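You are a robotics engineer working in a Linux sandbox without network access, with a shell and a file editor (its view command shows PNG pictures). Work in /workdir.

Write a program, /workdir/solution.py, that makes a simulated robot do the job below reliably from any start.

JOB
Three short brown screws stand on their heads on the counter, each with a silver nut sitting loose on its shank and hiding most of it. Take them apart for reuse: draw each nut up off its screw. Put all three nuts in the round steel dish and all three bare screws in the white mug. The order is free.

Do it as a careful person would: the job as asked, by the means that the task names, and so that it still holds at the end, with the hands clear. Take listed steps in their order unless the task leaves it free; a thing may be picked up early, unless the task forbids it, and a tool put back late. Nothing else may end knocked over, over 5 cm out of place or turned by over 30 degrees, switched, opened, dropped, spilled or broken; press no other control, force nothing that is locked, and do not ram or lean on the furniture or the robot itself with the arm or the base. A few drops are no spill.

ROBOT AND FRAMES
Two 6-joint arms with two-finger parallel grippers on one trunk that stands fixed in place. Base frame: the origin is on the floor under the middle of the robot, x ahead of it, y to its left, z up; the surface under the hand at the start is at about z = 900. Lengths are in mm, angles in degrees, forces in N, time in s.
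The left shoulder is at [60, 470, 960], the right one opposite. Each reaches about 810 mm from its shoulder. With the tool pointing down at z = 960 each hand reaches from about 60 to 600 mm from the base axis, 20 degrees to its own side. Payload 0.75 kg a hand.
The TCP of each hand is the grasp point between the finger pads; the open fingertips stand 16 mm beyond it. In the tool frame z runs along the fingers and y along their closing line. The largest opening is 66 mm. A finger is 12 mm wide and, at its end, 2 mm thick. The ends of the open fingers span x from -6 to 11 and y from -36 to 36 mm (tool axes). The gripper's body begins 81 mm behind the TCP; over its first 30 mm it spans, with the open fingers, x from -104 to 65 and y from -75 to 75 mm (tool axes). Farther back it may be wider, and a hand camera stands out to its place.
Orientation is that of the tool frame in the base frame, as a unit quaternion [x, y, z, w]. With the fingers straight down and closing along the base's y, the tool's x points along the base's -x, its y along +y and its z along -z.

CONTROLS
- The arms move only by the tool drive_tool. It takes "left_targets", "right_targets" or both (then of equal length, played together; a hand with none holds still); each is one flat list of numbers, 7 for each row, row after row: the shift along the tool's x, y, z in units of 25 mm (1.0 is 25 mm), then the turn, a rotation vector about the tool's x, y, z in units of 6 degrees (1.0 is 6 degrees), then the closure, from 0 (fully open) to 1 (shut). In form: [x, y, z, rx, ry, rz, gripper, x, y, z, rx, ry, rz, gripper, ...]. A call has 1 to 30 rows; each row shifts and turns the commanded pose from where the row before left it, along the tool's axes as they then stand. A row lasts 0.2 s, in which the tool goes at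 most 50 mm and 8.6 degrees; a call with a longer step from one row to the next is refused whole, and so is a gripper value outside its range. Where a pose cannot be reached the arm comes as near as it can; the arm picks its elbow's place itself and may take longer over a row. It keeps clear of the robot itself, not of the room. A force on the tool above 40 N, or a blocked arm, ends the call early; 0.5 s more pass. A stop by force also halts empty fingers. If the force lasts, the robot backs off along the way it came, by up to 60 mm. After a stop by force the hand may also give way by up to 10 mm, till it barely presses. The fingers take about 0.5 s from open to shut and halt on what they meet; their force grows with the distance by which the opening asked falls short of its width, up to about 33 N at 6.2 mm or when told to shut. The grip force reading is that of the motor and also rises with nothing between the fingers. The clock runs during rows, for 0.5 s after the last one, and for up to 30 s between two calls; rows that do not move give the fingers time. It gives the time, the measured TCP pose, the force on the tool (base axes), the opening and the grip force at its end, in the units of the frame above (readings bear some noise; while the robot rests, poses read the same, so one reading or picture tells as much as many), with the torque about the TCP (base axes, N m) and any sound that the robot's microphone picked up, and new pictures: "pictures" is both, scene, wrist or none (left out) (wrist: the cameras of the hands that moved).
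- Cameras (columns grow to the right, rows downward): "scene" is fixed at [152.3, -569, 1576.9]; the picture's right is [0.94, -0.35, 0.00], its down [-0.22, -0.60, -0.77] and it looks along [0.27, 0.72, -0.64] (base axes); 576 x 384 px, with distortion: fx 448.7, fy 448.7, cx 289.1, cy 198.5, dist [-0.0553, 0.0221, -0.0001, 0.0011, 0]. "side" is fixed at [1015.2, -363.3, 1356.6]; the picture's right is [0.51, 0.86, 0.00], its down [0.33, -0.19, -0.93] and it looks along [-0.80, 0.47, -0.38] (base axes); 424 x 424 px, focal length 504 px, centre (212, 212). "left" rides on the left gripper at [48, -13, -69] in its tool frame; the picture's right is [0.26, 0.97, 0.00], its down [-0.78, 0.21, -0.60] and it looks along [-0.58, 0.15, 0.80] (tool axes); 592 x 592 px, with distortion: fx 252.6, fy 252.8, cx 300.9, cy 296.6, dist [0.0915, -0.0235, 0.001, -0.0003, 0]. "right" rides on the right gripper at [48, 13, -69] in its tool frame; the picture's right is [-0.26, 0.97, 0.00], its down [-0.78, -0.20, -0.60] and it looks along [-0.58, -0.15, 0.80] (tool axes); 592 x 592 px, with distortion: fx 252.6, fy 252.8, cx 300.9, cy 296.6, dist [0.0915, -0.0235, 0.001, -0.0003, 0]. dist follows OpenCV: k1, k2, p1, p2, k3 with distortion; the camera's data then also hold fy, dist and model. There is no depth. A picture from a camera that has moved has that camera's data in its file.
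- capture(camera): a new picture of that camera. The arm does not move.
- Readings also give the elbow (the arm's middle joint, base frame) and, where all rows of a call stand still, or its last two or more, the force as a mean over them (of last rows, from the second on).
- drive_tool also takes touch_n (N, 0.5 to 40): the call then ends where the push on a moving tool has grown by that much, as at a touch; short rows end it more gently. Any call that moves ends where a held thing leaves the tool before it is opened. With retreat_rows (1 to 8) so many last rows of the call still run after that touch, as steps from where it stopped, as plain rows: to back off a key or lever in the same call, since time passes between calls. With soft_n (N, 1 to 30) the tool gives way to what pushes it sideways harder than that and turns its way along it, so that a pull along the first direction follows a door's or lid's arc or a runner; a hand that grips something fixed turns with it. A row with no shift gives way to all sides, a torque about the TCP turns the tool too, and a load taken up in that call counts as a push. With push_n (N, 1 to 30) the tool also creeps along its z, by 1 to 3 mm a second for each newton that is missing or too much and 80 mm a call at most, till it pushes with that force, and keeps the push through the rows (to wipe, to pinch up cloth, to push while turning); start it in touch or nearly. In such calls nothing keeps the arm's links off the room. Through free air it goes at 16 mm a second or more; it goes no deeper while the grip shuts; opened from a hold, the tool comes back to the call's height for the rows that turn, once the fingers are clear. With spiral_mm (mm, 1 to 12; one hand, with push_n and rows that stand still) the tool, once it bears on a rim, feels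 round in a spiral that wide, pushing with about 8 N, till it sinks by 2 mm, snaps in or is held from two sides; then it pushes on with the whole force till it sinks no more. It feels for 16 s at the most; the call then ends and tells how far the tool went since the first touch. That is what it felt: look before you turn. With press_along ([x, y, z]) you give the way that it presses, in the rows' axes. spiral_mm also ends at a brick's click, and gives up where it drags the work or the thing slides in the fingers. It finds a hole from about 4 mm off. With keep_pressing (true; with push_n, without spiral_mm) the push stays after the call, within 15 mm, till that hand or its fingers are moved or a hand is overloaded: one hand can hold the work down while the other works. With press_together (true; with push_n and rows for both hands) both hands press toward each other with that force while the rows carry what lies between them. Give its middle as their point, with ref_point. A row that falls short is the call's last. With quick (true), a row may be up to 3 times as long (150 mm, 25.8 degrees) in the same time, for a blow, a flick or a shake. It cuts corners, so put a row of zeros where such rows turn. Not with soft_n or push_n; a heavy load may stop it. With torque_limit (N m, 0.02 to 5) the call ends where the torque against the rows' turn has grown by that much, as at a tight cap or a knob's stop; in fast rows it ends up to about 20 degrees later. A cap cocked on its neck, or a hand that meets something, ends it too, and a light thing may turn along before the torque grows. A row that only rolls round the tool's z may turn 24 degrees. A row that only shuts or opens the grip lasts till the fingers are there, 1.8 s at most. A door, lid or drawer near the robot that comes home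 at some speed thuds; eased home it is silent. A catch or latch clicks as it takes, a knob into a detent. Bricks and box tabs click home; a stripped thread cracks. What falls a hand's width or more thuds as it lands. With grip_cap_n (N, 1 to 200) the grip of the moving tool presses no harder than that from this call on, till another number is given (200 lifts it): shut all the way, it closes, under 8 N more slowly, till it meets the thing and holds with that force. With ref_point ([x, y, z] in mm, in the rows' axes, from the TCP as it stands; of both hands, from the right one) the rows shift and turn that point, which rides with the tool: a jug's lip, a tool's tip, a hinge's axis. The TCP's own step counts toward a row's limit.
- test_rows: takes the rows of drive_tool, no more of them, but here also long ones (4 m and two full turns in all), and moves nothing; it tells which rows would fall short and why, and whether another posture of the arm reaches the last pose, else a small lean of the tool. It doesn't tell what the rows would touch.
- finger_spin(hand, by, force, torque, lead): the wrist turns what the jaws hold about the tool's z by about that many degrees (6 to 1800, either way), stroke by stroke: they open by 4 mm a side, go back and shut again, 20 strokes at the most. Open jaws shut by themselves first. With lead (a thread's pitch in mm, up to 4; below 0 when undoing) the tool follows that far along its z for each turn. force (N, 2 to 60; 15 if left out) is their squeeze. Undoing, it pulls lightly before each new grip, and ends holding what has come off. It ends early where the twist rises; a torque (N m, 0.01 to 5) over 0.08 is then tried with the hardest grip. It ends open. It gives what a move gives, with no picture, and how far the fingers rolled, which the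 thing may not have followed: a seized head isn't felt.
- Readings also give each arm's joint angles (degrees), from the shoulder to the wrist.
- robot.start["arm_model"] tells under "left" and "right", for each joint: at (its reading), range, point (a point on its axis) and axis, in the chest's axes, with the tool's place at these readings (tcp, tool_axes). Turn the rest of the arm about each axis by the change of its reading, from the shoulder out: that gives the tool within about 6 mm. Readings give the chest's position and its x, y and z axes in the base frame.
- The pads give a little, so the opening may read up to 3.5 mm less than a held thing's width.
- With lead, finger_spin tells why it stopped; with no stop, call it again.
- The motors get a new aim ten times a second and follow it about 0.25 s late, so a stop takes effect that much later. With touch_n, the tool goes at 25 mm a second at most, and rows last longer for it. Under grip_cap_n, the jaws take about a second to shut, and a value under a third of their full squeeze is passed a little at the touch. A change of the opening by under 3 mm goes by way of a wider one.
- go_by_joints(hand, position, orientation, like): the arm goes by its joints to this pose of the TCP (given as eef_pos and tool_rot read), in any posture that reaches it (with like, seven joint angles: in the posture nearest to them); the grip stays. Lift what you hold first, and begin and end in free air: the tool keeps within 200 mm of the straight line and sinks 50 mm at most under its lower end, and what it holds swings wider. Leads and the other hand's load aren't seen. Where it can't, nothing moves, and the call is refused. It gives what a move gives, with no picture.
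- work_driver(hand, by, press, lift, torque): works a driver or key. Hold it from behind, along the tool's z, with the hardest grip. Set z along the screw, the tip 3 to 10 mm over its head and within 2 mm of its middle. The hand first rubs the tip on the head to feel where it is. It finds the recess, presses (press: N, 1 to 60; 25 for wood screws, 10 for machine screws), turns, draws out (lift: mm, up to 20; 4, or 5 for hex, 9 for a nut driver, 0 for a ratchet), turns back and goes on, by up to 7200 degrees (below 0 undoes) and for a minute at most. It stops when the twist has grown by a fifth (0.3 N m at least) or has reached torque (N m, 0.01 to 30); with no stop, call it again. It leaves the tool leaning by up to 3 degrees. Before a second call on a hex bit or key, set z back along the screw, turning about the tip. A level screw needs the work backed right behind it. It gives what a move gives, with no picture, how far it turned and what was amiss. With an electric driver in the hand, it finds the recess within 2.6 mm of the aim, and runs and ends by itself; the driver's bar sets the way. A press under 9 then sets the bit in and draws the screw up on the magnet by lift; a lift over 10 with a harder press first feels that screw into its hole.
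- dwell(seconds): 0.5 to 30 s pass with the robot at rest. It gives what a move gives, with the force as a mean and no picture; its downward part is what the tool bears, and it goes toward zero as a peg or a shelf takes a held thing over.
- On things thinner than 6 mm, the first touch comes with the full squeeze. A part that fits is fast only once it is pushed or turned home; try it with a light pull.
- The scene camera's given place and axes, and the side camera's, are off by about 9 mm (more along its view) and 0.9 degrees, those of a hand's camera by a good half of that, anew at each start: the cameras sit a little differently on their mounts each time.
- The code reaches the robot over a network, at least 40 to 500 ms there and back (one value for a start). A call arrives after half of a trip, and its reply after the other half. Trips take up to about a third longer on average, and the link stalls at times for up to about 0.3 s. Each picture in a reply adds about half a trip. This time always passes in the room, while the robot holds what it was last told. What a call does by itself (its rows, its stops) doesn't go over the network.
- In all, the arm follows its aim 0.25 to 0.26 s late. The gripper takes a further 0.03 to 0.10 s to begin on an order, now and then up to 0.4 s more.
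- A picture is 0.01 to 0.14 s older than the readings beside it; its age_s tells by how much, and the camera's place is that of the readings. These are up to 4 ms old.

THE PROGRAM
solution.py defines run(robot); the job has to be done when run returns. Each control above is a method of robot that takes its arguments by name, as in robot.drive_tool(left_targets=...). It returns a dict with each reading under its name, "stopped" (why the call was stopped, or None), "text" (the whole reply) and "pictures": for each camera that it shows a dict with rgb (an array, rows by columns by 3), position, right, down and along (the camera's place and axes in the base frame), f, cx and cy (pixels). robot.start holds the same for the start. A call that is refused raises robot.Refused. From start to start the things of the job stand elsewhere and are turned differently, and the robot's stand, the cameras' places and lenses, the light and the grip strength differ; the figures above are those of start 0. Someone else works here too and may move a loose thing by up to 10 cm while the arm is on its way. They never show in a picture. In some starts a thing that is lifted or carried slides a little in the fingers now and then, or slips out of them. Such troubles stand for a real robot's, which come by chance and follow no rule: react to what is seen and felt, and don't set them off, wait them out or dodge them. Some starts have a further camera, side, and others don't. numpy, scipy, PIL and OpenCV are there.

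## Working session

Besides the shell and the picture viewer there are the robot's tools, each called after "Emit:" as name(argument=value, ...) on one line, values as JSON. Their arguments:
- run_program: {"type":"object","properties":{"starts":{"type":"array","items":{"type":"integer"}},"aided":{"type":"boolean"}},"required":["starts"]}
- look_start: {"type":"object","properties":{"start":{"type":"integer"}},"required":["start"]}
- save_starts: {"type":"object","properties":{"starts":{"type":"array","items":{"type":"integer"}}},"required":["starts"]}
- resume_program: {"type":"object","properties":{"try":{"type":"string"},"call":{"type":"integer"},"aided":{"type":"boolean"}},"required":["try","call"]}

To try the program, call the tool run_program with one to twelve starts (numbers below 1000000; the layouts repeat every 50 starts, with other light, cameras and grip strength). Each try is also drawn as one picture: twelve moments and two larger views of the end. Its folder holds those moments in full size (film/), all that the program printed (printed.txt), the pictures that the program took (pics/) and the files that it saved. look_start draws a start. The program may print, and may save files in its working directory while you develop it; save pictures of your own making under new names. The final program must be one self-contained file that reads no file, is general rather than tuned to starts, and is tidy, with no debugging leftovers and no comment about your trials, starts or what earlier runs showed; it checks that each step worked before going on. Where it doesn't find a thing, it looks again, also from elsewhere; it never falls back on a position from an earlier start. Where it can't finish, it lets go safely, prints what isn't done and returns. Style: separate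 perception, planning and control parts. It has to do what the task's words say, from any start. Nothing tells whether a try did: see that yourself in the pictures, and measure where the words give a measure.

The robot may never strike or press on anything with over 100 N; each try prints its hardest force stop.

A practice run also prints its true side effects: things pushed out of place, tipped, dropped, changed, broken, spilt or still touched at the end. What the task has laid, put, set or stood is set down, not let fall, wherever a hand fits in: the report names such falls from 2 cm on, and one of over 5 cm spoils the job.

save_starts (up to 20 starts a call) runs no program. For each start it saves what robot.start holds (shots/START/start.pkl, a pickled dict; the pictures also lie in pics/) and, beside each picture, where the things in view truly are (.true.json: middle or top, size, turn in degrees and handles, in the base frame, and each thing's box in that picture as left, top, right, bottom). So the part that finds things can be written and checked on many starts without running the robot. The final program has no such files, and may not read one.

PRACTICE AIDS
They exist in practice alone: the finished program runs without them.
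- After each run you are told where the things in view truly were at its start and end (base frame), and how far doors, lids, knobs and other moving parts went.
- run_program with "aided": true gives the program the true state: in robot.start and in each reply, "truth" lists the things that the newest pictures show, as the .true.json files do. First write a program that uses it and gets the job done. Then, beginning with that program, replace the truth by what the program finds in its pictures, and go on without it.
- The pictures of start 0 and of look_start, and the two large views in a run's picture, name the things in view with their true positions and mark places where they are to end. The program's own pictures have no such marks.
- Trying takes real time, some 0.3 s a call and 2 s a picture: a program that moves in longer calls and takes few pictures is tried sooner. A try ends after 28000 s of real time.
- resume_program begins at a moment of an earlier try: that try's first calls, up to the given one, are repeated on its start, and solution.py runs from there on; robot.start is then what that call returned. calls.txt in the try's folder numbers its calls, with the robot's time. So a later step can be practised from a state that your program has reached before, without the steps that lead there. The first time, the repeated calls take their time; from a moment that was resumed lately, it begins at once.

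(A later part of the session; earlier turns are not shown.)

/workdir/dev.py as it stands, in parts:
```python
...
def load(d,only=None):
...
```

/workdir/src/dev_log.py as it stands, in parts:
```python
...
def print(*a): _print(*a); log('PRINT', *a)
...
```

```bash
cd /workdir && cat src/35_atlas.py; cat mk.sh sub.py exp11.py src/dev_log.py
```

```text
@dataclass(eq=False)
class Track:
    """The sightings of one thing while it stays where it is."""
    place: np.ndarray
    ground: float = COUNTER  # the height of what it stands on
    rows: list = field(default_factory=list)


class Atlas:
    """Fuses sightings into the places of things and, with them, into the errors of the joint readings."""

    OFFSET_SPREAD = np.array([0.6, 0.8, 0.8, 2.0, 2.0, 2.0])
    HEIGHT_SPREAD = 2.0

    def __init__(self, arms):
        self.arms = arms
        self.tracks = []
        self.offsets = np.zeros(12)

    def open_track(self, sighting, ground=COUNTER):
        self.tracks.append(Track(sighting.place, ground, [self.equations(sighting)]))
        self.solve()
        return self.tracks[-1]

    def add(self, sighting, track):
        """Adds a sighting to a track and returns it, or a new one if the thing has moved."""
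        track.rows.append(self.equations(sighting))
        self.solve()
        if norm(track.rows[-1] @ np.r_[track.place, self.offsets, -1]) < 7:
            return track
        track.rows.pop()
        return self.open_track(sighting, track.ground)

    def equations(self, sighting):
        """Three weighted linear equations in the thing's place and the twelve joint offsets."""
        view, shape = sighting.view, SHAPES[sighting.kind]
        seen = sighting.place + shape.height * UP
        distance, ray = norm(seen - view.origin), unit(seen - view.origin)
        sideways = 0.15 + 1.2 * (distance / 200) ** 2 + shape.width / 150
        deep = 0.3 + sideways + 0.4 * distance ** 2 / view.focal[0] / shape.width
        _, _, axes, points = view.arm.chain.frames(view.joints + view.offsets)
        drift = np.radians(np.cross(axes, seen - points)).T
        rows = np.zeros((3, 16))
        rows[:, :3] = np.eye(3)
        first = 3 + 6 * self.arms.index(view.arm)
        rows[:, first:first + 6] = -drift
        rows[:, 15] = sighting.place - drift @ view.offsets
        return (np.eye(3) / sideways + np.outer(ray, ray) * (1 / deep - 1 / sideways)) @ rows

    def solve(self):
        """Robust least squares, with each track's place eliminated from the equations for the offsets."""
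        systems = [np.vstack([*track.rows, np.r_[UP, np.zeros(12), track.ground] / self.HEIGHT_SPREAD])
                   for track in self.tracks]
        weights = [np.ones(len(system)) for system in systems]
        prior = np.diag(np.tile(self.OFFSET_SPREAD, 2) ** -2)
        for _ in range(8):
            normals = [system.T @ (system * weight[:, None]) for system, weight in zip(systems, weights)]
            gains = [np.linalg.solve(normal[:3, :3], normal[:3, 3:]) for normal in normals]
            shared = sum(normal[3:, 3:] - normal[3:, :3] @ gain for normal, gain in zip(normals, gains))
            self.offsets = np.linalg.solve(shared[:12, :12] + prior, shared[:12, 12])
            for i, (track, gain) in enumerate(zip(self.tracks, gains)):
                track.place = gain @ np.r_[-self.offsets, 1]
                weights[i] = 1 / (1 + (systems[i] @ np.r_[track.place, self.offsets, -1] / 2.5) ** 2)
        for arm, own in zip(self.arms, self.offsets.reshape(2, 6)):
            arm.offsets = own


@dataclass(eq=False)
class Part:
    """A nut, a screw or a stack of both that is still to be put away."""
    kind: str
    place: np.ndarray
    yaw: float = None
    relayed: bool = False
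    lost: bool = False
    setbacks: int = 0
    track: Track = None


class Scene:
    """What is known of the counter and the things on it."""

    def __init__(self, arms):
        self.atlas = Atlas(arms)
        self.vessels = {}
        self.handle = np.zeros(len(HANDLE_DIRECTIONS))  # the evidence for each direction of the mug's handle
        self.edge = 200.0
        self.parts = []
        self.stored = {kind: [] for kind in VESSELS}  # what is in each vessel, as places from its middle
        self.dismissed = []
        self.losses = 0
        self.first_views = []

    @property
    def done(self):
        return all(len(contents) == SETS for contents in self.stored.values())

    @property
    def handle_directions(self):
        """The directions in which the mug's handle may stand out."""
        return HANDLE_DIRECTIONS[self.handle > 0.75 * self.handle.max() - 0.05]

    def dismiss(self, part):
        self.parts.remove(part)
        self.dismissed.append(part.place)

    def missing(self, piece, besides=None):
        """How many nuts or screws are neither stored nor accounted for on the counter."""
        known = sum(part.kind == "stack" or HOLDS[part.kind].takes == piece
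                    for part in self.parts if part is not besides)
        return SETS - len(self.stored[VESSEL_FOR[piece]]) - known

    def vessel_at(self, place):
        return next((kind for kind, track in self.vessels.items() if apart(track.place, place) < FLOORS[kind][0]), None)

    def screw_at(self, place):
        return next((part for part in self.parts if part.kind == "screw" and apart(part.place, place) < 6), None)

    def note_vessels(self, view):
        """Updates the vessels' places from a picture and returns those that it shows."""
        sightings = find_vessels(view, self.vessels)
        if "mug" in sightings:
            evidence, shown = handle_evidence(view, sightings["mug"].place)
            self.handle = self.handle * (1 - shown / 4) + evidence
        for kind, sighting in sightings.items():
            known = self.vessels.get(kind)
            self.vessels[kind] = self.atlas.add(sighting, known) if known else self.atlas.open_track(sighting)
        view.arm.place_view(view)
        return set(sightings)

    def bodies(self):
        bodies = [vessel_body(kind, track.place) for kind, track in self.vessels.items()]
        if self.handle.max() > 0.1:
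            bodies.append(handle_body(self.vessels["mug"].place, HANDLE_DIRECTIONS[self.handle.argmax()]))
        return bodies

    def blobs(self, view, besides=None):
        """The places and contrasts of blobs on the counter that no other known thing accounts for."""
        def accounted_for(place):
            within = min(25, apart(place, besides.place)) if besides else 25
            return any(apart(place, part.place) < within for part in self.parts if part is not besides)

        return [(place, contrast) for place, contrast in find_blobs(view, self.bodies())
                if place[0] > self.edge and not accounted_for(place)]

    def note_survey(self, views):
        """Takes the counter's edge from a round of pictures, and its likeliest blobs for the missing parts."""
        self.first_views = self.first_views or views
        for view in views:
            view.arm.place_view(view)
        edges = [edge for edge in map(find_counter_edge, views) if edge]
        self.edge = np.median(edges) if edges else self.edge
        blobs = [(place, contrast * credence(view, place)) for view in views for place, contrast in self.blobs(view)]
        while blobs and max(map(self.missing, VESSEL_FOR)) > 0:
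            places, weights = map(np.array, zip(*blobs))
            near = (apart(places[:, None], places) < 30) * weights
            doubts = sum(apart(places, place) < 25 for place in self.dismissed)
            best = near[(near.sum(1) * 0.1 ** doubts).argmax()]
            wanted = [piece for piece in VESSEL_FOR if self.missing(piece) > 0]
            kind = "stack" if len(wanted) > 1 else wanted[0]
            self.parts.append(Part(kind, best @ places / best.sum(), lost=self.losses > 0))
            blobs = [blob for blob, weight in zip(blobs, best) if not weight]

    def was_there(self, sighting):
        """Whether the first pictures already show some other thing of a sighted part's colour at its place."""
        views = [view for view in self.first_views if view.shows(view.project(sighting.place))]
        if not views or any(apart(track.place, sighting.place) < 20 for track in self.atlas.tracks):
            return False
        view = min(views, key=lambda view: norm(view.origin - sighting.place))
        view.arm.place_view(view)
        earlier = replace(sighting, view=view)
        return has_its_colour(earlier) and norm(tone_contrast(earlier)) > 0.6 * norm(tone_contrast(sighting))

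    def identify(self, view, part, near, span):
        """The sighting of a part near a place; None if nothing there can be it."""
        free = {piece for piece in VESSEL_FOR if self.missing(piece, part) > 0}
        kinds = [kind for kind, hold in HOLDS.items() if (len(free) > 1 if kind == "stack" else hold.takes in free)]
        if not self.vessel_at(near):
            view = reduce(View.without, self.bodies(), view)
        sighting = best_fit(view, kinds, near, span, part.kind)
        if not sighting or self.vessel_at(sighting.place) in ("mug", VESSEL_FOR[HOLDS[sighting.kind].takes]):
            return None
        if norm(sighting.place[:2]) > WORKING_RANGE and sighting.score < SURE_FIT:
            return None
        if sighting.kind == "nut" and self.screw_at(sighting.place):  # it has fallen back onto its screw
            return fit_model(view, "stack", near, span, near[2])
        fallen = sighting.kind != "stack" and (part.lost or sighting.kind not in VESSEL_FOR)
        return None if fallen and not self.vessel_at(sighting.place) and self.was_there(sighting) else sighting

    def find_part(self, view, part, aim):
        """The sighting of a part in a view, tried at the blobs nearest to its last place and where the view aims."""
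        places = sorted((place for place, _ in self.blobs(view, part)), key=lambda place: apart(place, part.place))
        guesses = [(place, 10) for place in places[:3] if apart(place, part.place) < 200] + [(aim, 14)]
        return next(filter(None, (self.identify(view, part, *guess) for guess in guesses)), None)

    def note_part(self, part, sighting):
        if sighting.kind == "stack" and self.screw_at(sighting.place) not in (None, part):
            self.parts.remove(self.screw_at(sighting.place))
        part.track = self.atlas.open_track(sighting, COUNTER + DISH_FLOOR * (self.vessel_at(sighting.place) == "dish"))
        part.kind, part.place, part.yaw = sighting.kind, part.track.place, sighting.yaw

    def note_loss(self, load, place):
        """Notes a part that has left the fingers: as stored if that was inside its vessel, else as to be sought."""
        if self.vessel_at(place) == load.vessel and place[2] < COUNTER + SHAPES[load.vessel].height:
            self.stored[load.vessel].append((place - self.vessels[load.vessel].place) * [1, 1, 0])
        else:
            self.parts.append(Part(HOLDS[load.kind].takes, above(place, 0), lost=True))
            self.losses += 1

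    def note_contents(self, view, vessel):
        """Takes stock of a vessel: a missing part has landed where it belongs, or is to be fetched out of the dish."""
        place = self.vessels[vessel].place
        contents = find_contents(view, vessel, place)
        for piece in VESSEL_FOR:
            found = [sighting for sighting in contents if HOLDS[sighting.kind].takes == piece]
            if VESSEL_FOR[piece] == vessel and 0 <= len(found) - len(self.stored[vessel]) <= self.missing(piece):
                self.stored[vessel] = [(sighting.place - place) * [1, 1, 0] for sighting in found]
            if VESSEL_FOR[piece] != vessel == "dish":
                self.parts += [Part(stray.kind, stray.place, stray.yaw) for stray in found[:self.missing(piece)]]

    def note_strays(self, view):
        """Reopens the job for a part that is counted as stored but lies on the counter near the camera."""
        rest = reduce(View.without, self.bodies(), view)
        for place, _ in self.blobs(view):
            near = norm(place - view.origin) < 330 and norm(place[:2]) < WORKING_RANGE
            stray = near and best_fit(rest, SINGLE_KINDS, place, 10)
            contents = stray and stray.score > SURE_FIT and self.stored[VESSEL_FOR[HOLDS[stray.kind].takes]]
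            if contents and not self.was_there(stray):
                contents.pop()
                self.parts.append(Part(stray.kind, stray.place, stray.yaw, lost=True))


cat src/[0-9]* $1 src/dev_log.py > solution.py; python3 -m py_compile solution.py
def sub(f,a,b):
    f='/workdir/src/'+f;s=open(f).read(); assert s.count(a)==1,(f,a,s.count(a)); open(f,'w').write(s.replace(a,b))
def between(f,a,b,new):
    p='/workdir/src/'+f;s=open(p).read();i=s.index(a);j=s.index(b,i) if b else len(s);open(p,'w').write(s[:i]+new+s[j:])
_deliver = Job.deliver
def run(robot):
    rng = np.random.default_rng(int(abs(robot.start['pictures']['left']['f']) * 1000)); planted = []
    def gap(S, p):
        m, d = (S.vessels[k].place for k in VESSELS); o = heading(HANDLE_DIRECTIONS[S.handle.argmax()])
        return apart(p, m) - 53, apart(p, d) - 84, min(apart(p, m + r * o) for r in (50, 57, 64)) + 6, min([p[0] - S.edge - 10] + [apart(p, q.place) - 20 for q in S.parts])
    def deliver(self, arm):
        S, load = self.scene, arm.load; piece = HOLDS[load.kind].takes
        if load.kind == piece == 'nut' and len(planted) <= min(len(S.stored['dish']), 1):
            rings = obstacles(S); want = rng.choice([0, 0, 1, 2, 2]); tries = 0
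            for _ in range(100000):
                p = above(rng.uniform([250, -300], [680, 300]), 0); g = gap(S, p)
                if not (min(g[0], g[2], g[3]) > 16 and -13 < g[1] < -8 + tries / 5): continue
                poses = [Pose(p + (load.overhang(rot) + 1.5) * UP, rot, cost) for rot, cost in attitudes(arm.chain, p, range(-90, 91, 15), range(-24, 61, 6), (0,))]
                pose = best_pose(arm.chain, poses, np.vstack([hand_outline(load.release_opening + 6), *finger_outline(load.width), load.outline]), rings, 3, 8)
                tries += 1
                if tries % 6 == 0: want = rng.choice([0, 1, 2])
                if pose: break
            planted.append(piece); log('PLANT', piece, p, np.round(g), _short(pose))
            self.travel(arm, pose.overhead)
            if self.vessels_in_place(arm):
                self.set_down(arm, pose)
                for _ in range(1000):
                    q = p + heading(rng.uniform(0, 360)) * rng.uniform(50, 100)
                    if min(gap(S, q)) > 25: break
                part = S.parts[-1]; part.place = q; part.relayed = False; part.lost = True; S.losses += 1
                return
        return _deliver(self, arm)
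    Job.deliver = deliver
    job = Job(robot)
    job.work()
    job.park_both(); job.report()
# ---- development logging
import pickle as _pk, traceback as _tb, time as _time
np.set_printoptions(suppress=True, linewidth=250, precision=2)
_LOG = open('log.txt', 'w'); _VIEWS = []; _MOVES = []
_print = print
def log(*a): _print(*a, file=_LOG, flush=True)
_look, _move, _grip = Arm.look, Arm.move, Arm.grip
def look(self):
    cap = self.robot.capture; got = {}
    class R:
        def capture(_, **k): got.update(cap(**k)); return got
    robot, self.robot = self.robot, R()
    try: v = _look(self)
    finally: self.robot = robot
    pic = dict(got['pictures'][self.side]); pic['rgb'] = None
    v.n = len(_VIEWS)
    _VIEWS.append(dict(pic=pic, side=self.side, joints=v.joints, offsets=v.offsets, origin=v.origin, axes=v.axes, opening=v.opening, mount=self.mount,
                       tip=self.tip, rot=self.rot, truth=got.get('truth'), t=self.reply['t'], load=self.load and self.load.outline))
    log('   view', v.n, self.side)
    return v
def move(self, tip, rot=None, *a, **k):
    q0, l0, b0 = self.joints, self.lead, self.band
    goal = self.chain.solve(tip, self.rot if rot is None else rot, q0 + self.offsets) - self.offsets
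    ok = _move(self, tip, rot, *a, **k); r = self.reply
    _MOVES.append(dict(side=self.side, q0=q0, l0=l0, b0=b0, goal=goal, q=self.joints, ok=ok, err=self.tip - tip))
    log('   move', self.side[0], 't', r['t'], np.round(tip, 1), 'err', np.round(self.tip - tip, 1), 'F', r[self.side + '_contact_force'], 'op', self.opening, r['stopped'] or '', [(k, v) for k, v in r.items() if 'sound' in k or 'heard' in k] or '')
    return ok
def grip(self, *a, **k):
    o = _grip(self, *a, **k); r = self.reply
    log('   grip', self.side[0], 't', r['t'], a, self.opening, r[self.side + '_grasp_force'], np.round(self.tip, 1), r['stopped'] or '', [(k, v) for k, v in r.items() if 'sound' in k or 'heard' in k] or '')
    return o
Arm.look, Arm.move, Arm.grip = look, move, grip
_fit = fit_model
def fit_model(view, kind, near, span, *a, **k):
    f = _fit(view, kind, near, span, *a, **k)
    if kind not in VESSELS or span == 6:
        log('      fit', view.n, kind, 'near', np.round(near, 1), '->', np.round(f.place, 1), 'score %.2f share %.2f yaw %.0f' % (f.score, f.share, f.yaw), tone_contrast(f) if kind not in VESSELS else '')
        _VIEWS[view.n].setdefault('fits', []).append((kind, f.place, f.yaw, f.score, view.origin, view.axes))
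    return f
def _short(x):
    if isinstance(x, Arm): return x.side
    if isinstance(x, Pose): return 'Pose(%s yaw %.0f tilt %.0f cost %.0f op %s)' % (np.round(x.tip, 1), bearing(x.rot[:, 1]) - 90, np.degrees(np.arccos(-x.rot[2, 2] * .9999999)), x.cost, x.opening)
    if isinstance(x, Sighting): return 'S(%s %s %.2f)' % (x.kind, np.round(x.place, 1), x.score)
    if isinstance(x, Track): return 'T(%s n%d)' % (np.round(x.place, 1), len(x.rows))
    if isinstance(x, Part): return 'P(%s %s sb%d)' % (x.kind, np.round(x.place, 1), x.setbacks)
    if isinstance(x, Load): return 'L(%s %s %s)' % (x.kind, x.width, np.round(x.foot, 1))
    if isinstance(x, Chain): return 'LR'[int(x.shoulder[1] < 0)]
    if isinstance(x, (str, set, bool, np.bool_)) or x is None: return str(x)
    return '.'
def _wrap(owner, name, pre=True):
    f = owner[name] if isinstance(owner, dict) else getattr(owner, name)
    def g(*a, **k):
        if pre: log('>', name, *map(_short, a))
        t = _time.process_time(); r = f(*a, **k)
        if not pre: log('  =', name, *map(_short, a), '->', _short(r), 'cpu %.1f' % (_time.process_time() - t), *([a[0].offsets] if name == 'add' else []))
        if name == 'survey': log('SCENE', *map(_short, a[0].scene.parts), a[0].scene.edge, a[0].scene.handle_directions)
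        return r
    owner.__setitem__(name, g) if isinstance(owner, dict) else setattr(owner, name, g)
for _n in 'survey find_vessel put_away look_at inspect pick seize draw_nut deliver store set_down recover look_into'.split(): _wrap(Job, _n)
_wrap(Job, 'grasp_for', False); _wrap(Job, 'vessels_in_place', False); _wrap(Atlas, 'add', False); _wrap(Atlas, 'open_track', False); _wrap(Scene, 'identify', False); _wrap(Scene, 'was_there', False)
for _n in ('plan_storing', 'plan_relay'): _wrap(globals(), _n, False)
def print(*a): _print(*a); log('PRINT', *a)
_run = run
def run(robot):
    import sys; mon = sys.monitoring; hit = set(); me = run.__code__.co_filename
    def line(code, n):
        if code.co_filename == me: hit.add(n)
        return mon.DISABLE
    mon.use_tool_id(1, 'cov'); mon.register_callback(1, mon.events.LINE, line); mon.set_events(1, mon.events.LINE)
    try: _run(robot)
    except Exception as e:
        log(_tb.format_exc()); raise SystemExit('CRASH ' + repr(e))
    finally:
        import resource; log('cpu', _time.process_time(), 'rss', resource.getrusage(0).ru_maxrss // 1024)
        _pk.dump(hit, open('cov.pkl', 'wb'))
        _pk.dump((robot.start, _VIEWS, _MOVES), open('log.pkl', 'wb'))
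```

```bash
cd /workdir && cat src/20_view.py src/25_parts.py; ls runs | tail -20; cat dev.py t14.py
```

```text
# -------------------------------------------------------------- perception

def sample(image, pixels):
    """Bilinear values of an image at an array of (column, row) places."""
    flat = pixels.reshape(-1, 2).astype(np.float32)
    padded = np.zeros((-(-len(flat) // 512) * 512, 2), np.float32)
    padded[:len(flat)] = flat
    values = cv2.remap(image, padded.reshape(-1, 512, 2), None, cv2.INTER_LINEAR, borderMode=cv2.BORDER_REPLICATE)
    return values.reshape(len(padded), -1)[:len(flat)].reshape(pixels.shape[:-1] + image.shape[2:])


def blur(image, sigma):
    return cv2.GaussianBlur(image.astype(np.float32), (0, 0), sigma)


class Image:
    """The colours of a picture. What is derived from them is large and kept for the latest pictures only."""

    def __init__(self, rgb):
        self.rgb = np.asarray(rgb, np.uint8)

    @property
    @lru_cache(maxsize=2)
    def tones(self):
        """Brightness and blueness on a logarithmic scale, where exposure and colour cast only add a constant."""
        logs = np.log(blur(self.rgb, 0.8) + 12)
        return np.dstack([logs.mean(2), logs[..., 2] - logs[..., 0]])

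    @property
    @lru_cache(maxsize=1)
    def slopes(self):
        """Relative change per pixel of brightness and of blueness, along columns and rows."""
        sharp, soft = blur(self.rgb, 0.7), blur(self.rgb, 6) + 5
        planes = sharp.mean(2), 1.5 * (sharp[..., 2] - sharp[..., 0] * soft[..., 2] / soft[..., 0])
        return np.dstack([np.gradient(plane, axis=axis) / (soft.mean(2) + 20) for plane in planes for axis in (1, 0)])


class View:
    """A picture with its camera's pose. `clear` marks the pixels that the fingers don't cover."""

    def __init__(self, picture):
        self.image = Image(picture["rgb"])
        self.focal = np.array([picture["f"], picture.get("fy", picture["f"])])
        self.centre = np.array([picture["cx"], picture["cy"]])
        self.dist = np.array(picture.get("dist", np.zeros(5)), float)
        self.origin = np.array(picture["position"], float)
        self.axes = frame(picture["right"], picture["down"], picture["along"])
        self.clear = np.zeros(self.image.rgb.shape[:2], np.uint8)
        self.clear[3:-3, 3:-3] = 255

    def pixels(self, local):
        """Where points given in the camera's axes appear; those far out of view land off the picture."""
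        depth = np.maximum(local[..., 2], 0.55 * norm(local[..., :2], axis=-1) + 1e-6)
        x, y = local[..., 0] / depth, local[..., 1] / depth
        k1, k2, p1, p2, k3 = self.dist
        r2 = x * x + y * y
        gain = 1 + r2 * (k1 + r2 * (k2 + r2 * k3))
        bent = np.stack([x * gain + 2 * p1 * x * y + p2 * (r2 + 2 * x * x),
                         y * gain + 2 * p2 * x * y + p1 * (r2 + 2 * y * y)], -1)
        return np.where((depth > local[..., 2])[..., None], 10 * bent, bent) * self.focal + self.centre

    def project(self, points):
        return self.pixels((points - self.origin) @ self.axes)

    def shows(self, pixels):
        return sample(self.clear, pixels) > 252

    def from_above(self, height):
        """The picture laid out on a level grid: its points, their tones and whether they are in view."""
        grid = lattice(np.arange(*ZONE_X, CELL), np.arange(*ZONE_Y, CELL), [COUNTER + height])[:, :, 0]
        pixels = self.project(grid)
        steep = apart(grid, self.origin) < 3 * (self.origin[2] - COUNTER - height)
        return grid, sample(self.image.tones, pixels), self.shows(pixels) & steep

    def without(self, points):
        """The same view with the pixels of a convex body left out."""
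        view, hull = copy(self), cv2.convexHull(self.project(points).round().astype(np.int32))
        view.clear = cv2.polylines(cv2.fillConvexPoly(self.clear.copy(), hull, 0), [hull], True, 0, 4)
        return view


def finger_edges(opening, count):
    """Points along the three outline edges at each fingertip, in tool axes from the pinch point."""
    ends = np.array([[(-3.5, 0, 0), (3.5, 0, 0)],
                     [(-19.46, 4.04, -40), (-5.70, 0.20, -2)],
                     [(5.38, 2.40, -2), (9.39, 11.25, -22)]])
    edges = np.linspace(ends[:, 0], ends[:, 1], count, axis=1) + [0, opening / 2 - 0.08, 0]
    return np.concatenate([edges, edges[:, ::-1] * [1, -1, 1]])


def fit_mount(view, opening, origin, axes):
    """The hand camera's true place and axes on the tool, from the fingers' outline; None if it isn't seen."""
    def outline(edges, error):
        pixels = view.pixels((edges - origin - axes @ error[:3]) @ axes @ turn(error[3:]))
        along = unit(np.gradient(pixels, axis=1))
        return pixels.reshape(-1, 2), (along[..., ::-1] * [1, -1]).reshape(-1, 2)

    grey = view.image.rgb.mean(2)
    edges = finger_edges(opening, 3)
    outward = outline(edges, np.zeros(6))[1]
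    shifts = lattice(np.arange(-14, 15.0), np.arange(-14, 15.0), np.arange(-30, 31.0, 2)).reshape(-1, 3)
    pixels = view.pixels((edges.reshape(-1, 3) - origin) @ axes - shifts[:, None])
    soft = blur(np.minimum(grey, 110), 2)
    contrast = (sample(soft, pixels + 3 * outward) - sample(soft, pixels - 3 * outward)).sum(1)
    error = np.r_[shifts[contrast.argmax()], 0, 0, 0]
    edges = finger_edges(opening, 10)
    spread = np.array([4, 4, 8, 0.35, 0.35, 0.35])
    for span in (7, 4, 3):
        pixels, outward = outline(edges, error)
        steps = np.arange(-span, span + 0.1, 0.25)
        across = pixels[:, None] + outward[:, None] * steps[:, None]
        rise = sample(grey, across + outward[:, None]) - sample(grey, across - outward[:, None])
        peak = rise.max(1, keepdims=True)
        weight = np.maximum(rise - peak / 2, 1e-6) * (abs(steps - steps[rise.argmax(1), None]) < 2.5)
        seen = pixels + outward * (weight @ steps / weight.sum(1))[:, None]
        sharp = peak[:, 0] > 12

        def misfit(e):
            return np.r_[((outline(edges, e)[0] - seen) * outward).sum(1)[sharp] / 0.25, e / spread]

        fit = least_squares(misfit, error, loss="soft_l1", f_scale=2.0)
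        error = fit.x
    if (abs(fit.fun[:-6]) < 2).sum() < 0.85 * len(seen):
        return None
    return origin + axes @ error[:3], axes @ turn(error[3:])


def edge_support(view, points, tangents, dark_inside):
    """How well (0 to 1) the picture shows an edge at each point, and whether the point is in view."""
    pixels = view.project(points)
    along = unit(view.project(points + 0.2 * tangents) - pixels)
    slope = sample(view.image.slopes, pixels)
    across = slope[..., 1::2] * along[..., :1] - slope[..., 0::2] * along[..., 1:]
    lengthwise = slope[..., 0::2] * along[..., :1] + slope[..., 1::2] * along[..., 1:]
    strength = np.where(dark_inside & (across[..., 0] < 0), 0, norm(across, axis=-1))
    strength = np.maximum(strength - 0.7 * norm(lengthwise, axis=-1), 0)
    return strength / (strength + 0.06), view.shows(pixels)


def ring_edge(radius, height, count):
    return circle(radius, height, count), np.cross(UP, circle(1, 0, count))


def nut_edges(eye, base):
    """The edges of a nut's top and hole and of the flats that face the eye, in its own frame."""
    faces = heading(np.repeat(np.arange(6) * 60.0, 5))
    along = np.cross(UP, faces)
    reach = np.tile(np.linspace(-3.9, 3.9, 5), 6)[:, None]
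    hexagon, chamfer = NUT_WIDTH / 2 * faces + reach * along + base * UP, 0.03 * reach ** 2 * UP
    facing = faces @ eye > 0.15
    edges = [(hexagon + NUT_HEIGHT * UP - chamfer, along, False), ((hexagon + chamfer)[facing], along[facing], False)]
    if eye[2] > 0.35:
        hole, round_hole = ring_edge(HOLE_RADIUS, base + NUT_HEIGHT, 18)
        shown = (unit(hole[:, :2]) @ unit(eye[:2]) > -0.3) | (base == 0)
        edges.append((hole[shown], round_hole[shown], True))
    if eye[2] < 0.7:
        corners = NUT_WIDTH / np.sqrt(3) * heading(np.arange(30, 360, 60.0))
        heights = (base + np.linspace(2, NUT_HEIGHT - 2, 4))[:, None]
        for corner in corners[np.argsort(corners @ np.cross(UP, eye))[[0, -1]]]:
            edges.append((corner + heights * UP, UP + 0 * heights, False))
    return edges


def flat_edges(side):
    """The outline of one flat of a nut, densely: of a nut on edge, only the top flat doesn't mirror the counter."""
    outward = heading(np.repeat(np.arange(4) * 90.0, 18))[:, [2, 0, 1]]
    along = np.cross([1, 0, 0], outward)
    square = outward + np.tile(np.linspace(-0.75, 0.75, 18), 4)[:, None] * along
    return [(square * [0, 4.5, 3.7] + [side * NUT_WIDTH / 2, 0, NUT_HEIGHT / 2], along, False)]


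def screw_edges(eye):
    """The silhouette of a bare screw, in its own frame: what its head, brim and shank don't hide of each other."""
    side = unit(np.cross(UP, eye))
    slant, upward = norm(eye[:2]), np.cross(eye, side)

    def covered(points, radius, low, high):
        across, along = abs(points @ side), points @ upward - slant * (low + high) / 2
        bulge = abs(eye[2]) * np.sqrt(np.maximum(radius ** 2 - across ** 2, 0))
        return (across < radius + 1) & (abs(along) < slant * (high - low) / 2 + bulge + 1)

    edges = []
    for piece in SCREW_PIECES:
        radius, low, high = piece
        ring, round_ring = ring_edge(radius, 0, round(3 * radius) * (radius > SHANK_WIDTH))
        ring[:, 2] = np.where(ring @ eye * eye[2] < 0, high, low)
        heights = np.arange(low + 2, high - 1, 2.0)[:, None]
        points = np.vstack([ring, heights * UP + radius * side, heights * UP - radius * side])
        tangents = np.vstack([round_ring * np.sign(eye[2]), UP + 0 * heights, 0 * heights - UP])
        shown = ~np.any([covered(points, *other) for other in SCREW_PIECES if other != piece], axis=0)
        edges.append((points[shown], tangents[shown], True))
    return edges


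def stack_edges(eye):
    rim, round_rim = ring_edge(HEAD_RADIUS, BRIM_HEIGHT, 30)
    shown = norm((rim + eye / eye[2] * np.array([6, 10, 14])[:, None, None])[..., :2], axis=-1).min(0) > 9.8
    return nut_edges(eye, HEAD_HEIGHT) + [(rim[shown], round_rim[shown], True)]


def mug_edges():
    inner, round_inner = ring_edge(MUG_BAND, SHAPES["mug"].height, 48)
    return [(*ring_edge(MUG_RADIUS, SHAPES["mug"].height, 48), True), (inner, -round_inner, True)]


def dish_edges(eye):
    floor, round_floor = ring_edge(DISH_BORE, DISH_FLOOR, 32)
    shown = norm((floor + eye / eye[2] * (DISH_HEIGHT - DISH_FLOOR))[:, :2], axis=1) < DISH_RADIUS
    return [(*ring_edge(DISH_RADIUS, SHAPES["dish"].height, 64), False), (floor[shown], round_floor[shown], False)]


def model_edges(kind, yaw, eye):
    """A thing's visible edges, from the middle of its foot: points, tangents, and whether it's dark inside."""
    axes, origin = turn([0, 0, yaw]), np.zeros(3)
    if kind == "lying screw":
        axes = axes @ turn([0, 90 + LYING_SLANT, 0])
        origin = HEAD_RADIUS * np.cos(np.radians(LYING_SLANT)) * UP - BRIM_HEIGHT * axes[:, 2]
        edges = screw_edges(eye @ axes)
    elif kind == "nut on edge":
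        axes = axes @ turn([0, np.copysign(90, eye @ axes[:, 0]), 0])
        origin = NUT_WIDTH / 2 * UP - NUT_HEIGHT / 2 * axes[:, 2]
        edges = nut_edges(eye @ axes, 0.0) + flat_edges(axes[2, 0])
    elif kind == "nut":
        edges = nut_edges(eye @ axes, 0.0)
    elif kind == "mug":
        edges = mug_edges()
    else:
        edges = {"stack": stack_edges, "screw": screw_edges, "dish": dish_edges}[kind](eye @ axes)
    return (origin + np.vstack([edge[0] for edge in edges]) @ axes.T, np.vstack([edge[1] for edge in edges]) @ axes.T,
            np.concatenate([np.full(len(edge[0]), edge[2]) for edge in edges]))


@dataclass
class Sighting:
    kind: str
    place: np.ndarray  # the middle of the thing's foot
    yaw: float
    score: float  # how well the edges that are in view fit
    share: float  # of the edges that is in view
    view: View

    @property
    def good(self):
        return self.score > SHAPES[self.kind].good_fit and self.share > (0.3 if self.kind in VESSELS else 0.6)


def fit_model(view, kind, near, span, ground=None):
    """Fits a thing's edges within `span` of a place.

    Its distance from the camera follows from its size, and from the height of its ground if that is given.
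    """
    shape = SHAPES[kind]
    distance, ray = norm(view.origin - near - shape.height * UP), unit(view.origin - near - shape.height * UP)
    pixel = distance / view.focal[0]
    nearer = 1.1 * pixel / shape.width * distance  # blur widens an outline by about a pixel
    place, yaw, step = near + nearer * ray, 0.0, max(0.7, 0.8 * pixel)
    sideways, fine = np.arange(-span, span + step, step), np.arange(-2, 3.0)
    for turn_step, depth_step in ((None, 2.5 * (kind in VESSELS)), (None, 2), (None, 2), (3, 1.5), (2, 0.8), (1, 0.4)):
        eye, ray = unit(view.origin - place), unit(view.origin - place - shape.height * UP)
        shifts = lattice(sideways, sideways, np.unique(fine * depth_step)).reshape(-1, 3)
        places = place + shifts @ [[1, 0, 0], [0, 1, 0], ray]
        yaws = yaw + (turn_step * fine[1:4] if turn_step and shape.period else np.arange(0, shape.period or 1, 10.0))
        fits = [edge_support(view, places[:, None] + points, tangents, dark)
                for points, tangents, dark in (model_edges(kind, each, eye) for each in yaws)]
        merits = np.array([np.where(shown, support, 0.2).mean(1) for support, shown in fits])
        if ground is not None:
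            merits -= 0.008 * np.maximum(abs(places[:, 2] - nearer * ray[2] - ground) - 2, 0)
        i, j = np.unravel_index(merits.argmax(), merits.shape)
        place, yaw, step = places[j], yaws[i], 0.6 * step
        sideways = fine * step
    support, shown = (values[j] for values in fits[i])
    return Sighting(kind, place - nearer * ray, yaw, support[shown].sum() / max(shown.sum(), 1), shown.mean(), view)


def tone_contrast(sighting):
    """How much brighter and how much bluer than its surroundings a sighted part is."""
    view = sighting.view
    edges = model_edges(sighting.kind, sighting.yaw, unit(view.origin - sighting.place))[0]
    outline = view.project(sighting.place + edges)
    middle = outline.mean(0)
    inside, around = middle + 0.75 * (outline - middle), view.project(sighting.place + circle(22, 0, 36))
    return np.median(sample(view.image.tones, inside), axis=0) - np.median(sample(view.image.tones, around), axis=0)


def has_its_colour(sighting):
    brighter, bluer = tone_contrast(sighting)
    return bluer > -0.08 if HOLDS[sighting.kind].takes == "nut" else brighter < -0.25 and bluer < -0.12


def best_fit(view, kinds, near, span, expected=None):
    """The kind of part that fits best near a place, as a sighting; None if none fits well."""
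    fits = [fit_model(view, kind, near, span, near[2]) for kind in kinds]
    return max((fit for fit in fits if fit.good and has_its_colour(fit)),
               key=lambda fit: fit.score + 0.1 * (fit.kind == expected), default=None)


022_start330
022_start331
023_start350
023_start351
023_start352
023_start353
023_start354
023_start355
023_start356
023_start357
023_start358
023_start359
023_start360
023_start361
024_start400
024_start403
024_start406
024_start409
024_start412
024_start415
import glob,pickle,sys,cv2,numpy as np
from mont import mont
for f in sorted(glob.glob('/workdir/src/[0-9]*.py')): exec(compile(open(f).read(),f,'exec'))
np.set_printoptions(suppress=True, linewidth=250, precision=2)
def load(d,only=None):
    start,V,M=pickle.load(open(d+'/log.pkl','rb'));out=[]
    F=sorted((f for f in glob.glob(d+'/pics/*.png') if '/000_' not in f),key=lambda f:int(f.split('/')[-1].split('_')[0]))
    for n,r in enumerate(V):
        if only is not None and not (only(r) if callable(only) else n in only): continue
        p=dict(r['pic']);p['rgb']=(cv2.imread(F[n]) if p['rgb'] is None else cv2.imdecode(p['rgb'],1))[...,::-1];v=View(p)
        for k in r:
            if k!='pic':setattr(v,k,r[k])
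        v.n=n;v.run=d
        for f in [*finger_outline(v.opening)]+([r['load']] if r.get('load') is not None else []): v=v.without(v.tip+f@v.rot.T)
        out.append(v)
    return start,out,M
def bgr(v): return np.ascontiguousarray(v.image.rgb[...,::-1]).astype('u1')
def crop(v,P,half=18,size=240,pts=None,text=None):
    u=v.project(np.array(P,float));s=size/(2*half*v.focal[0]/((P-v.origin)@v.axes[:,2]))
    M=np.array([[s,0,size/2-s*u[0]],[0,s,size/2-s*u[1]]]);im=cv2.warpAffine(bgr(v),M,(size,size),flags=cv2.INTER_CUBIC)
    if pts is not None:
        for q in v.project(pts.reshape(-1,3))*s+M[:,2]: cv2.circle(im,(int(q[0]*16),int(q[1]*16)),12,(0,0,255),-1,cv2.LINE_AA,4)
    if text:
        for i,t in enumerate(text.split('\n')):cv2.putText(im,t,(2,12+13*i),0,.42,(255,0,0),1,cv2.LINE_AA)
    return im
from dev import *
import time,types,json
def layout(n):
    start=pickle.load(open(f'shots/{n}/start.pkl','rb'));T=sum((json.load(open(f))['things'] for f in glob.glob(f'shots/{n}/pics/*.true.json')),[])
    arms=[Arm(types.SimpleNamespace(start=start),s) for s in('left','right')];S=Scene(arms);D={t['name']:t for t in T};m=D['enamel mug']
    S.vessels=dict(mug=Track(above(m['centre']-14*heading(m['yaw']),0)),dish=Track(above(D['steel parts dish']['centre'],0)))
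    S.handle=1.*(abs(wrap(HANDLE_DIRECTIONS-m["yaw"]))<1.6)
    N=sorted({tuple(t['centre']) for t in T if t['name']=='nut'});S.parts=[Part('stack',above(c,0),0.) for c in N]
    S.edge=max(c[0] for c in N)-224+13
    return arms,S
def sh(p): return '   --   ' if p is None else '%2.0f/%3.0f'%(np.degrees(np.arccos(-p.rot[2,2]*.999999)),p.cost)
if __name__=='__main__':
  for n in range(20):
    try:arms,S=layout(n)
    except KeyError as e:print(n,e);continue
    L,R=[a.chain for a in arms];t0=time.time()
    g=[sh(plan_grasp(L if p.place[1]>0 else R,p,obstacles(S,p))) for p in S.parts];t1=time.time()
    nut,scr=usual_load('nut'),usual_load('screw')
    m=[plan_storing(c,scr,S) for c in(L,R)];t2=time.time();d=[plan_storing(c,nut,S) for c in(L,R)];t3=time.time()
    r=[plan_relay(L,R,scr,S),plan_relay(R,L,nut,S)]
    print('%2d'%n,'mug',S.vessels['mug'].place[:2].round(),'dish',S.vessels['dish'].place[:2],'G',*g,'| mug',*map(sh,m),m[1] and 'fall %.0f'%(m[1].tip[2]-scr.overhang(m[1].rot)-904),'| dish',*map(sh,d),'| relay',*[sh(x)+str(x and x.tip[:2].round()) for x in r],'t %.1f %.1f %.1f %.1f'%(t1-t0,t2-t1,t3-t2,time.time()-t3))
```

```bash
cd /workdir && grep -n "yaw 81" runs/024_start400/log.txt | head; n=$(grep -n "yaw 81" runs/024_start400/log.txt | head -1 | cut -d: -f1); sed -n "$((n-3)),$((n+90))p" runs/024_start400/log.txt | cut -c1-190 | grep -v "= add"
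```

```text
493:> seize . right P(nut [546.    5.3 900.9] sb0) Pose([546.6   7.2 906.7] yaw 81 tilt 41 cost 106 op 32)
   view 80 right
      fit 80 nut near [547.    6.5 900.6] -> [545.2   2.8 902.3] score 0.45 share 1.00 yaw 51 [-0.3   0.17]
> seize . right P(nut [546.    5.3 900.9] sb0) Pose([546.6   7.2 906.7] yaw 81 tilt 41 cost 106 op 32)
   move r t 495.2 [546.6   7.2 906.7] err [ 9.2 -3.2 24. ] F [-9.9, -15.3, 15.3] op 32.0  
   view 81 right
      fit 81 nut near [546.    5.3 900.9] -> [547.    8.3 899.3] score 0.47 share 1.00 yaw -2 [-0.16  0.16]
   move r t 498.5 [547.6  10.2 905.1] err [ 8.7 -4.  25. ] F [2.0, -11.3, 26.8] op 32.0  
   view 82 right
      fit 82 nut near [547.    8.3 899.3] -> [547.1   8.1 899.3] score 0.47 share 1.00 yaw -1 [-0.19  0.16]
   move r t 500.7 [547.7  10.  905.1] err [ 9.2 -2.8 24.5] F [0.4, -1.4, -0.3] op 32.0 stopped in row 4 (right hand): the force on the tool passed its limit at 40 N (the readings are from af
   move r t 503.4 [547.7  10.  905.1] err [10.8 -4.3 23.6] F [-5.4, -10.2, 16.0] op 32.0  
   view 83 right
      fit 83 nut near [547.1   8.1 899.3] -> [547.2   8.6 899.2] score 0.46 share 1.00 yaw -2 [-0.12  0.15]
   move r t 506.2 [547.8  10.5 904.9] err [ 9.4 -4.6 23.5] F [-13.4, -9.2, -2.8] op 32.0 stopped in row 7 (right hand): the force on the tool passed its limit at 40 N (the readings are from 
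   move r t 508.8 [547.8  10.5 904.9] err [ 9.1 -4.4 23.1] F [-10.3, -11.6, 14.6] op 32.0  
   view 84 right
      fit 84 nut near [547.2   8.6 899.2] -> [547.    8.  899.7] score 0.47 share 1.00 yaw 0 [-0.17  0.15]
   move r t 512.1 [547.6   9.9 905.5] err [11.8 -4.5 22.1] F [15.0, 0.4, 28.4] op 32.0  
   view 85 right
      fit 85 nut near [547.    8.  899.7] -> [547.2   8.  899.7] score 0.46 share 1.00 yaw -1 [-0.08  0.15]
   move r t 515.7 [547.8   9.8 905.5] err [ 3.8 -0.8  0.5] F [-1.7, -1.2, -1.3] op 33.3 stopped in row 9 (right hand): the force on the tool passed its limit at 40 N (the readings are from a
   move r t 517.6 [547.8   9.8 905.5] err [-0.8 -0.7 -0.9] F [24.6, 18.9, 0.2] op 31.6  
   view 86 right
      fit 86 nut near [547.2   8.  899.7] -> [546.9   8.8 898.5] score 0.46 share 1.00 yaw 61 [-0.08  0.17]
   grip r t 519.6 (0,) 15.5 29.0 [547.1   9.2 905. ]  
   move r t 521.4 [542.7  -4.3 921.7] err [-0.2  0.3 -2.2] F [23.3, 17.8, -1.2] op 15.5  
  = plan_storing R L(nut 15.5 [4.5 0.  4.7]) . -> Pose([502.6  70.  922.6] yaw 51 tilt 35 cost 53 op None) cpu 0.1
  = plan_storing L L(nut 15.5 [4.5 0.  4.7]) . -> Pose([537.6 100.6 924.5] yaw -40 tilt 15 cost 15 op None) cpu 0.1
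  = plan_relay R L L(nut 15.5 [4.5 0.  4.7]) . -> Pose([372.   48.  911.3] yaw 59 tilt 15 cost 8 op None) cpu 0.4
  = plan_storing L L(nut 15.5 [4.5 0.  4.7]) . -> Pose([537.6 100.6 924.5] yaw -40 tilt 15 cost 15 op None) cpu 0.1
   move r t 525.3 [ 517.2  -81.6 1015. ] err [-2.4  0.1  4.8] F [19.5, 12.7, 2.3] op 15.5  
   move r t 528.2 [ 463.     0.  1019.8] err [ 1.3 -0.4 -9.6] F [-18.8, -21.6, -10.4] op 15.5  
   move r t 530.9 [ 357.7   24.2 1015. ] err [-0.3 -1.6  9.9] F [2.6, 2.2, -6.1] op 15.5  
   view 87 right
  = vessels_in_place . right -> True cpu 1.3
> set_down . right Pose([372.   48.  911.3] yaw 59 tilt 15 cost 8 op None)
   move r t 535.7 [370.   44.7 925.7] err [-1.   0.6 -9.5] F [-14.0, -22.6, -4.3] op 15.5  
   move r t 537.4 [372.   48.  911.3] err [-2.2 -0.8 -3.8] F [-13.4, -21.1, -2.3] op 15.5  
   grip r t 538.7 (26,) 26.4 0.0 [371.   47.7 909.1]  
   move r t 540.8 [368.   41.3 940.2] err [0.5 0.8 6.9] F [0.2, 2.0, -7.1] op 26.4  
> put_away . P(nut [369.3  45.  900. ] sb0)
  = plan_storing L L(nut 16.0 [0. 0. 2.]) . -> Pose([529.6  85.6 919.1] yaw -40 tilt 15 cost 17 op None) cpu 0.1
  = plan_storing R L(nut 16.0 [0. 0. 2.]) . -> Pose([502.6  70.  921.7] yaw 51 tilt 35 cost 55 op None) cpu 0.1
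  = plan_storing L L(nut 16.0 [0. 0. 2.]) . -> Pose([529.6  85.6 919.1] yaw -40 tilt 15 cost 17 op None) cpu 0.1
> inspect . left P(nut [369.3  45.  900. ] sb0)
> look_at . left . . P(nut [369.3  45.  900. ] sb0)
   grip l t 543.4 (66.0,) 66.0 0.0 [ 316.3  386.6 1151.4]  
   move r t 546.0 [ 359.    26.2 1015. ] err [-0.1 -2.   2.2] F [-3.1, -3.3, -8.5] op 26.4  
   move r t 550.9 [ 320. -380. 1145.] err [-5.9 -3.3  2.3] F [4.3, 1.8, -1.3] op 26.4  
   move l t 555.3 [ 378.7   44.3 1015. ] err [  0.1  -0.8 -14.6] F [-15.0, 20.5, -10.2] op 66.0  
   view 88 left
      fit 88 nut near [368.  44. 900.] -> [368.2  42.6 898.1] score 0.60 share 1.00 yaw 32 [-0.08  0.25]
      fit 88 nut on edge near [368.  44. 900.] -> [367.1  45.3 898. ] score 0.47 share 1.00 yaw 94 [-0.54  0.18]
  = identify . . P(nut [369.3  45.  900. ] sb0) . . -> S(nut [368.2  42.6 898.1] 0.60) cpu 1.2
  = open_track . S(nut [368.2  42.6 898.1] 0.60) . -> T([368.   43.  899.7] n1) cpu 0.0
> pick . left P(nut [368.   43.  899.7] sb0)
  = grasp_for . left P(nut [368.   43.  899.7] sb0) -> Pose([368.   43.  901.7] yaw -58 tilt 0 cost 0 op 32) cpu 0.0
   move l t 561.1 [ 377.9   45.  1015. ] err [-0.2 -1.2 -0.4] F [-15.7, 22.4, -10.8] op 66.0  
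   move l t 562.5 [ 368.   43. 1015.] err [-0.5 -0.1  0.5] F [-14.5, 22.2, -9.7] op 66.0  
   view 89 left
> find_vessel . left mug
   move l t 567.1 [ 366.3   13.4 1101.3] err [-0.3  0.  -5.7] F [11.8, -15.9, 6.0] op 66.0  
   view 90 left
  = open_track . S(mug [338.7 -76.1 901.9] 0.72) . -> T([338.7 -76.5 900.5] n1) cpu 0.0
  = vessels_in_place . left -> False cpu 2.6
  = grasp_for . left P(nut [368.   43.  899.7] sb0) -> Pose([368.   43.  901.7] yaw -58 tilt 0 cost 0 op 32) cpu 0.0
   move l t 571.4 [ 368.   43. 1015.] err [1.3 0.1 5.5] F [-12.2, 15.0, -6.5] op 66.0  
   view 91 left
  = vessels_in_place . left -> True cpu 1.4
   grip l t 574.5 (32,) 32.0 0.0 [ 369.3   42.8 1021. ]  
   move l t 577.2 [368.   43.  966.7] err [ 0.1 -0.3 -1.6] F [0.7, 0.0, 5.1] op 32.0  
   view 92 left
      fit 92 nut near [368.   43.  899.7] -> [368.   43.  897.8] score 0.61 share 1.00 yaw 32 [-0.13  0.24]
   move l t 580.1 [367.6  43.4 941.4] err [-0.4  0.2 -1.5] F [14.6, -21.0, 4.0] op 32.0  
   view 93 left
      fit 93 nut near [367.6  43.4 899.4] -> [367.2  43.8 899.7] score 0.60 share 1.00 yaw 32 [-0.26  0.22]
   move l t 583.2 [367.4  43.6 919.4] err [ 0.6 -0.9  4.2] F [11.4, -16.8, 4.7] op 32.0  
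   view 94 left
      fit 94 nut near [367.4  43.6 899.4] -> [367.4  43.6 899.4] score 0.54 share 1.00 yaw 32 [-0.46  0.19]
> seize . left P(nut [367.4  43.6 899.4] sb0) Pose([367.4  43.6 901.4] yaw -58 tilt 0 cost 0 op 32)
   move l t 586.5 [367.4  43.6 901.4] err [-0.5  0.3 -2.2] F [1.4, -4.5, 6.0] op 32.0  
   view 95 left
      fit 95 nut near [367.4  43.6 899.4] -> [367.3  43.3 899.1] score 0.48 share 1.00 yaw 30 [-0.56  0.08]
   move l t 588.7 [367.3  43.3 901.1] err [-0.5  0.9 -0.4] F [-15.1, 20.3, -3.5] op 32.0  
   view 96 left
```

```bash
cd /workdir && ls runs/024_start400 runs/024_start400/film; python3 - <<'E'
import pickle
s=pickle.load(open('shots/0/start.pkl','rb'))
print(s['arm_model']['right'])
E
```

```text
runs/024_start400:
calls.txt
cov.pkl
film
film.png
log.pkl
log.txt
pics
printed.txt
solution.py

runs/024_start400/film:
00_0s.png
01_43s.png
02_95s.png
03_144s.png
04_206s.png
05_295s.png
06_454s.png
07_632s.png
08_850s.png
09_994s.png
10_1173s.png
11_1326s.png
{'at': [59.76, 16.64, 0.0, 46.49, -0.04, 117.6, 59.58], 'range': [[-175.0, 175.0], [-104.0, 70.0], [0.0, 0.0], [2.0, 178.0], [-175.0, 175.0], [-105.0, 126.0], [-175.0, 175.0]], 'point': [[60.0, -470.0, -48.1], [60.0, -470.0, 0.0], [60.0, -470.0, 0.0], [132.0, -346.5, 270.4], [221.9, -192.4, 360.8], [266.8, -115.3, 406.0], [266.2, -116.5, 301.2]], 'axis': [[0.0, 0.0, 1.0], [-0.8639, 0.5036, 0.0], [0.0, 0.0, 0.0], [-0.8639, 0.5036, 0.0], [0.4493, 0.7707, 0.4519], [-0.8637, 0.5039, -0.0007], [-0.0058, -0.0113, -0.9999]], 'slides': [False, False, False, False, False, False, False], 'tcp': [265.7, -117.6, 206.2], 'tool_axes': [[-1.0, -0.0019, 0.0051], [-0.002, 0.9999, -0.0113], [-0.005, -0.0113, -0.9999]]}
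```

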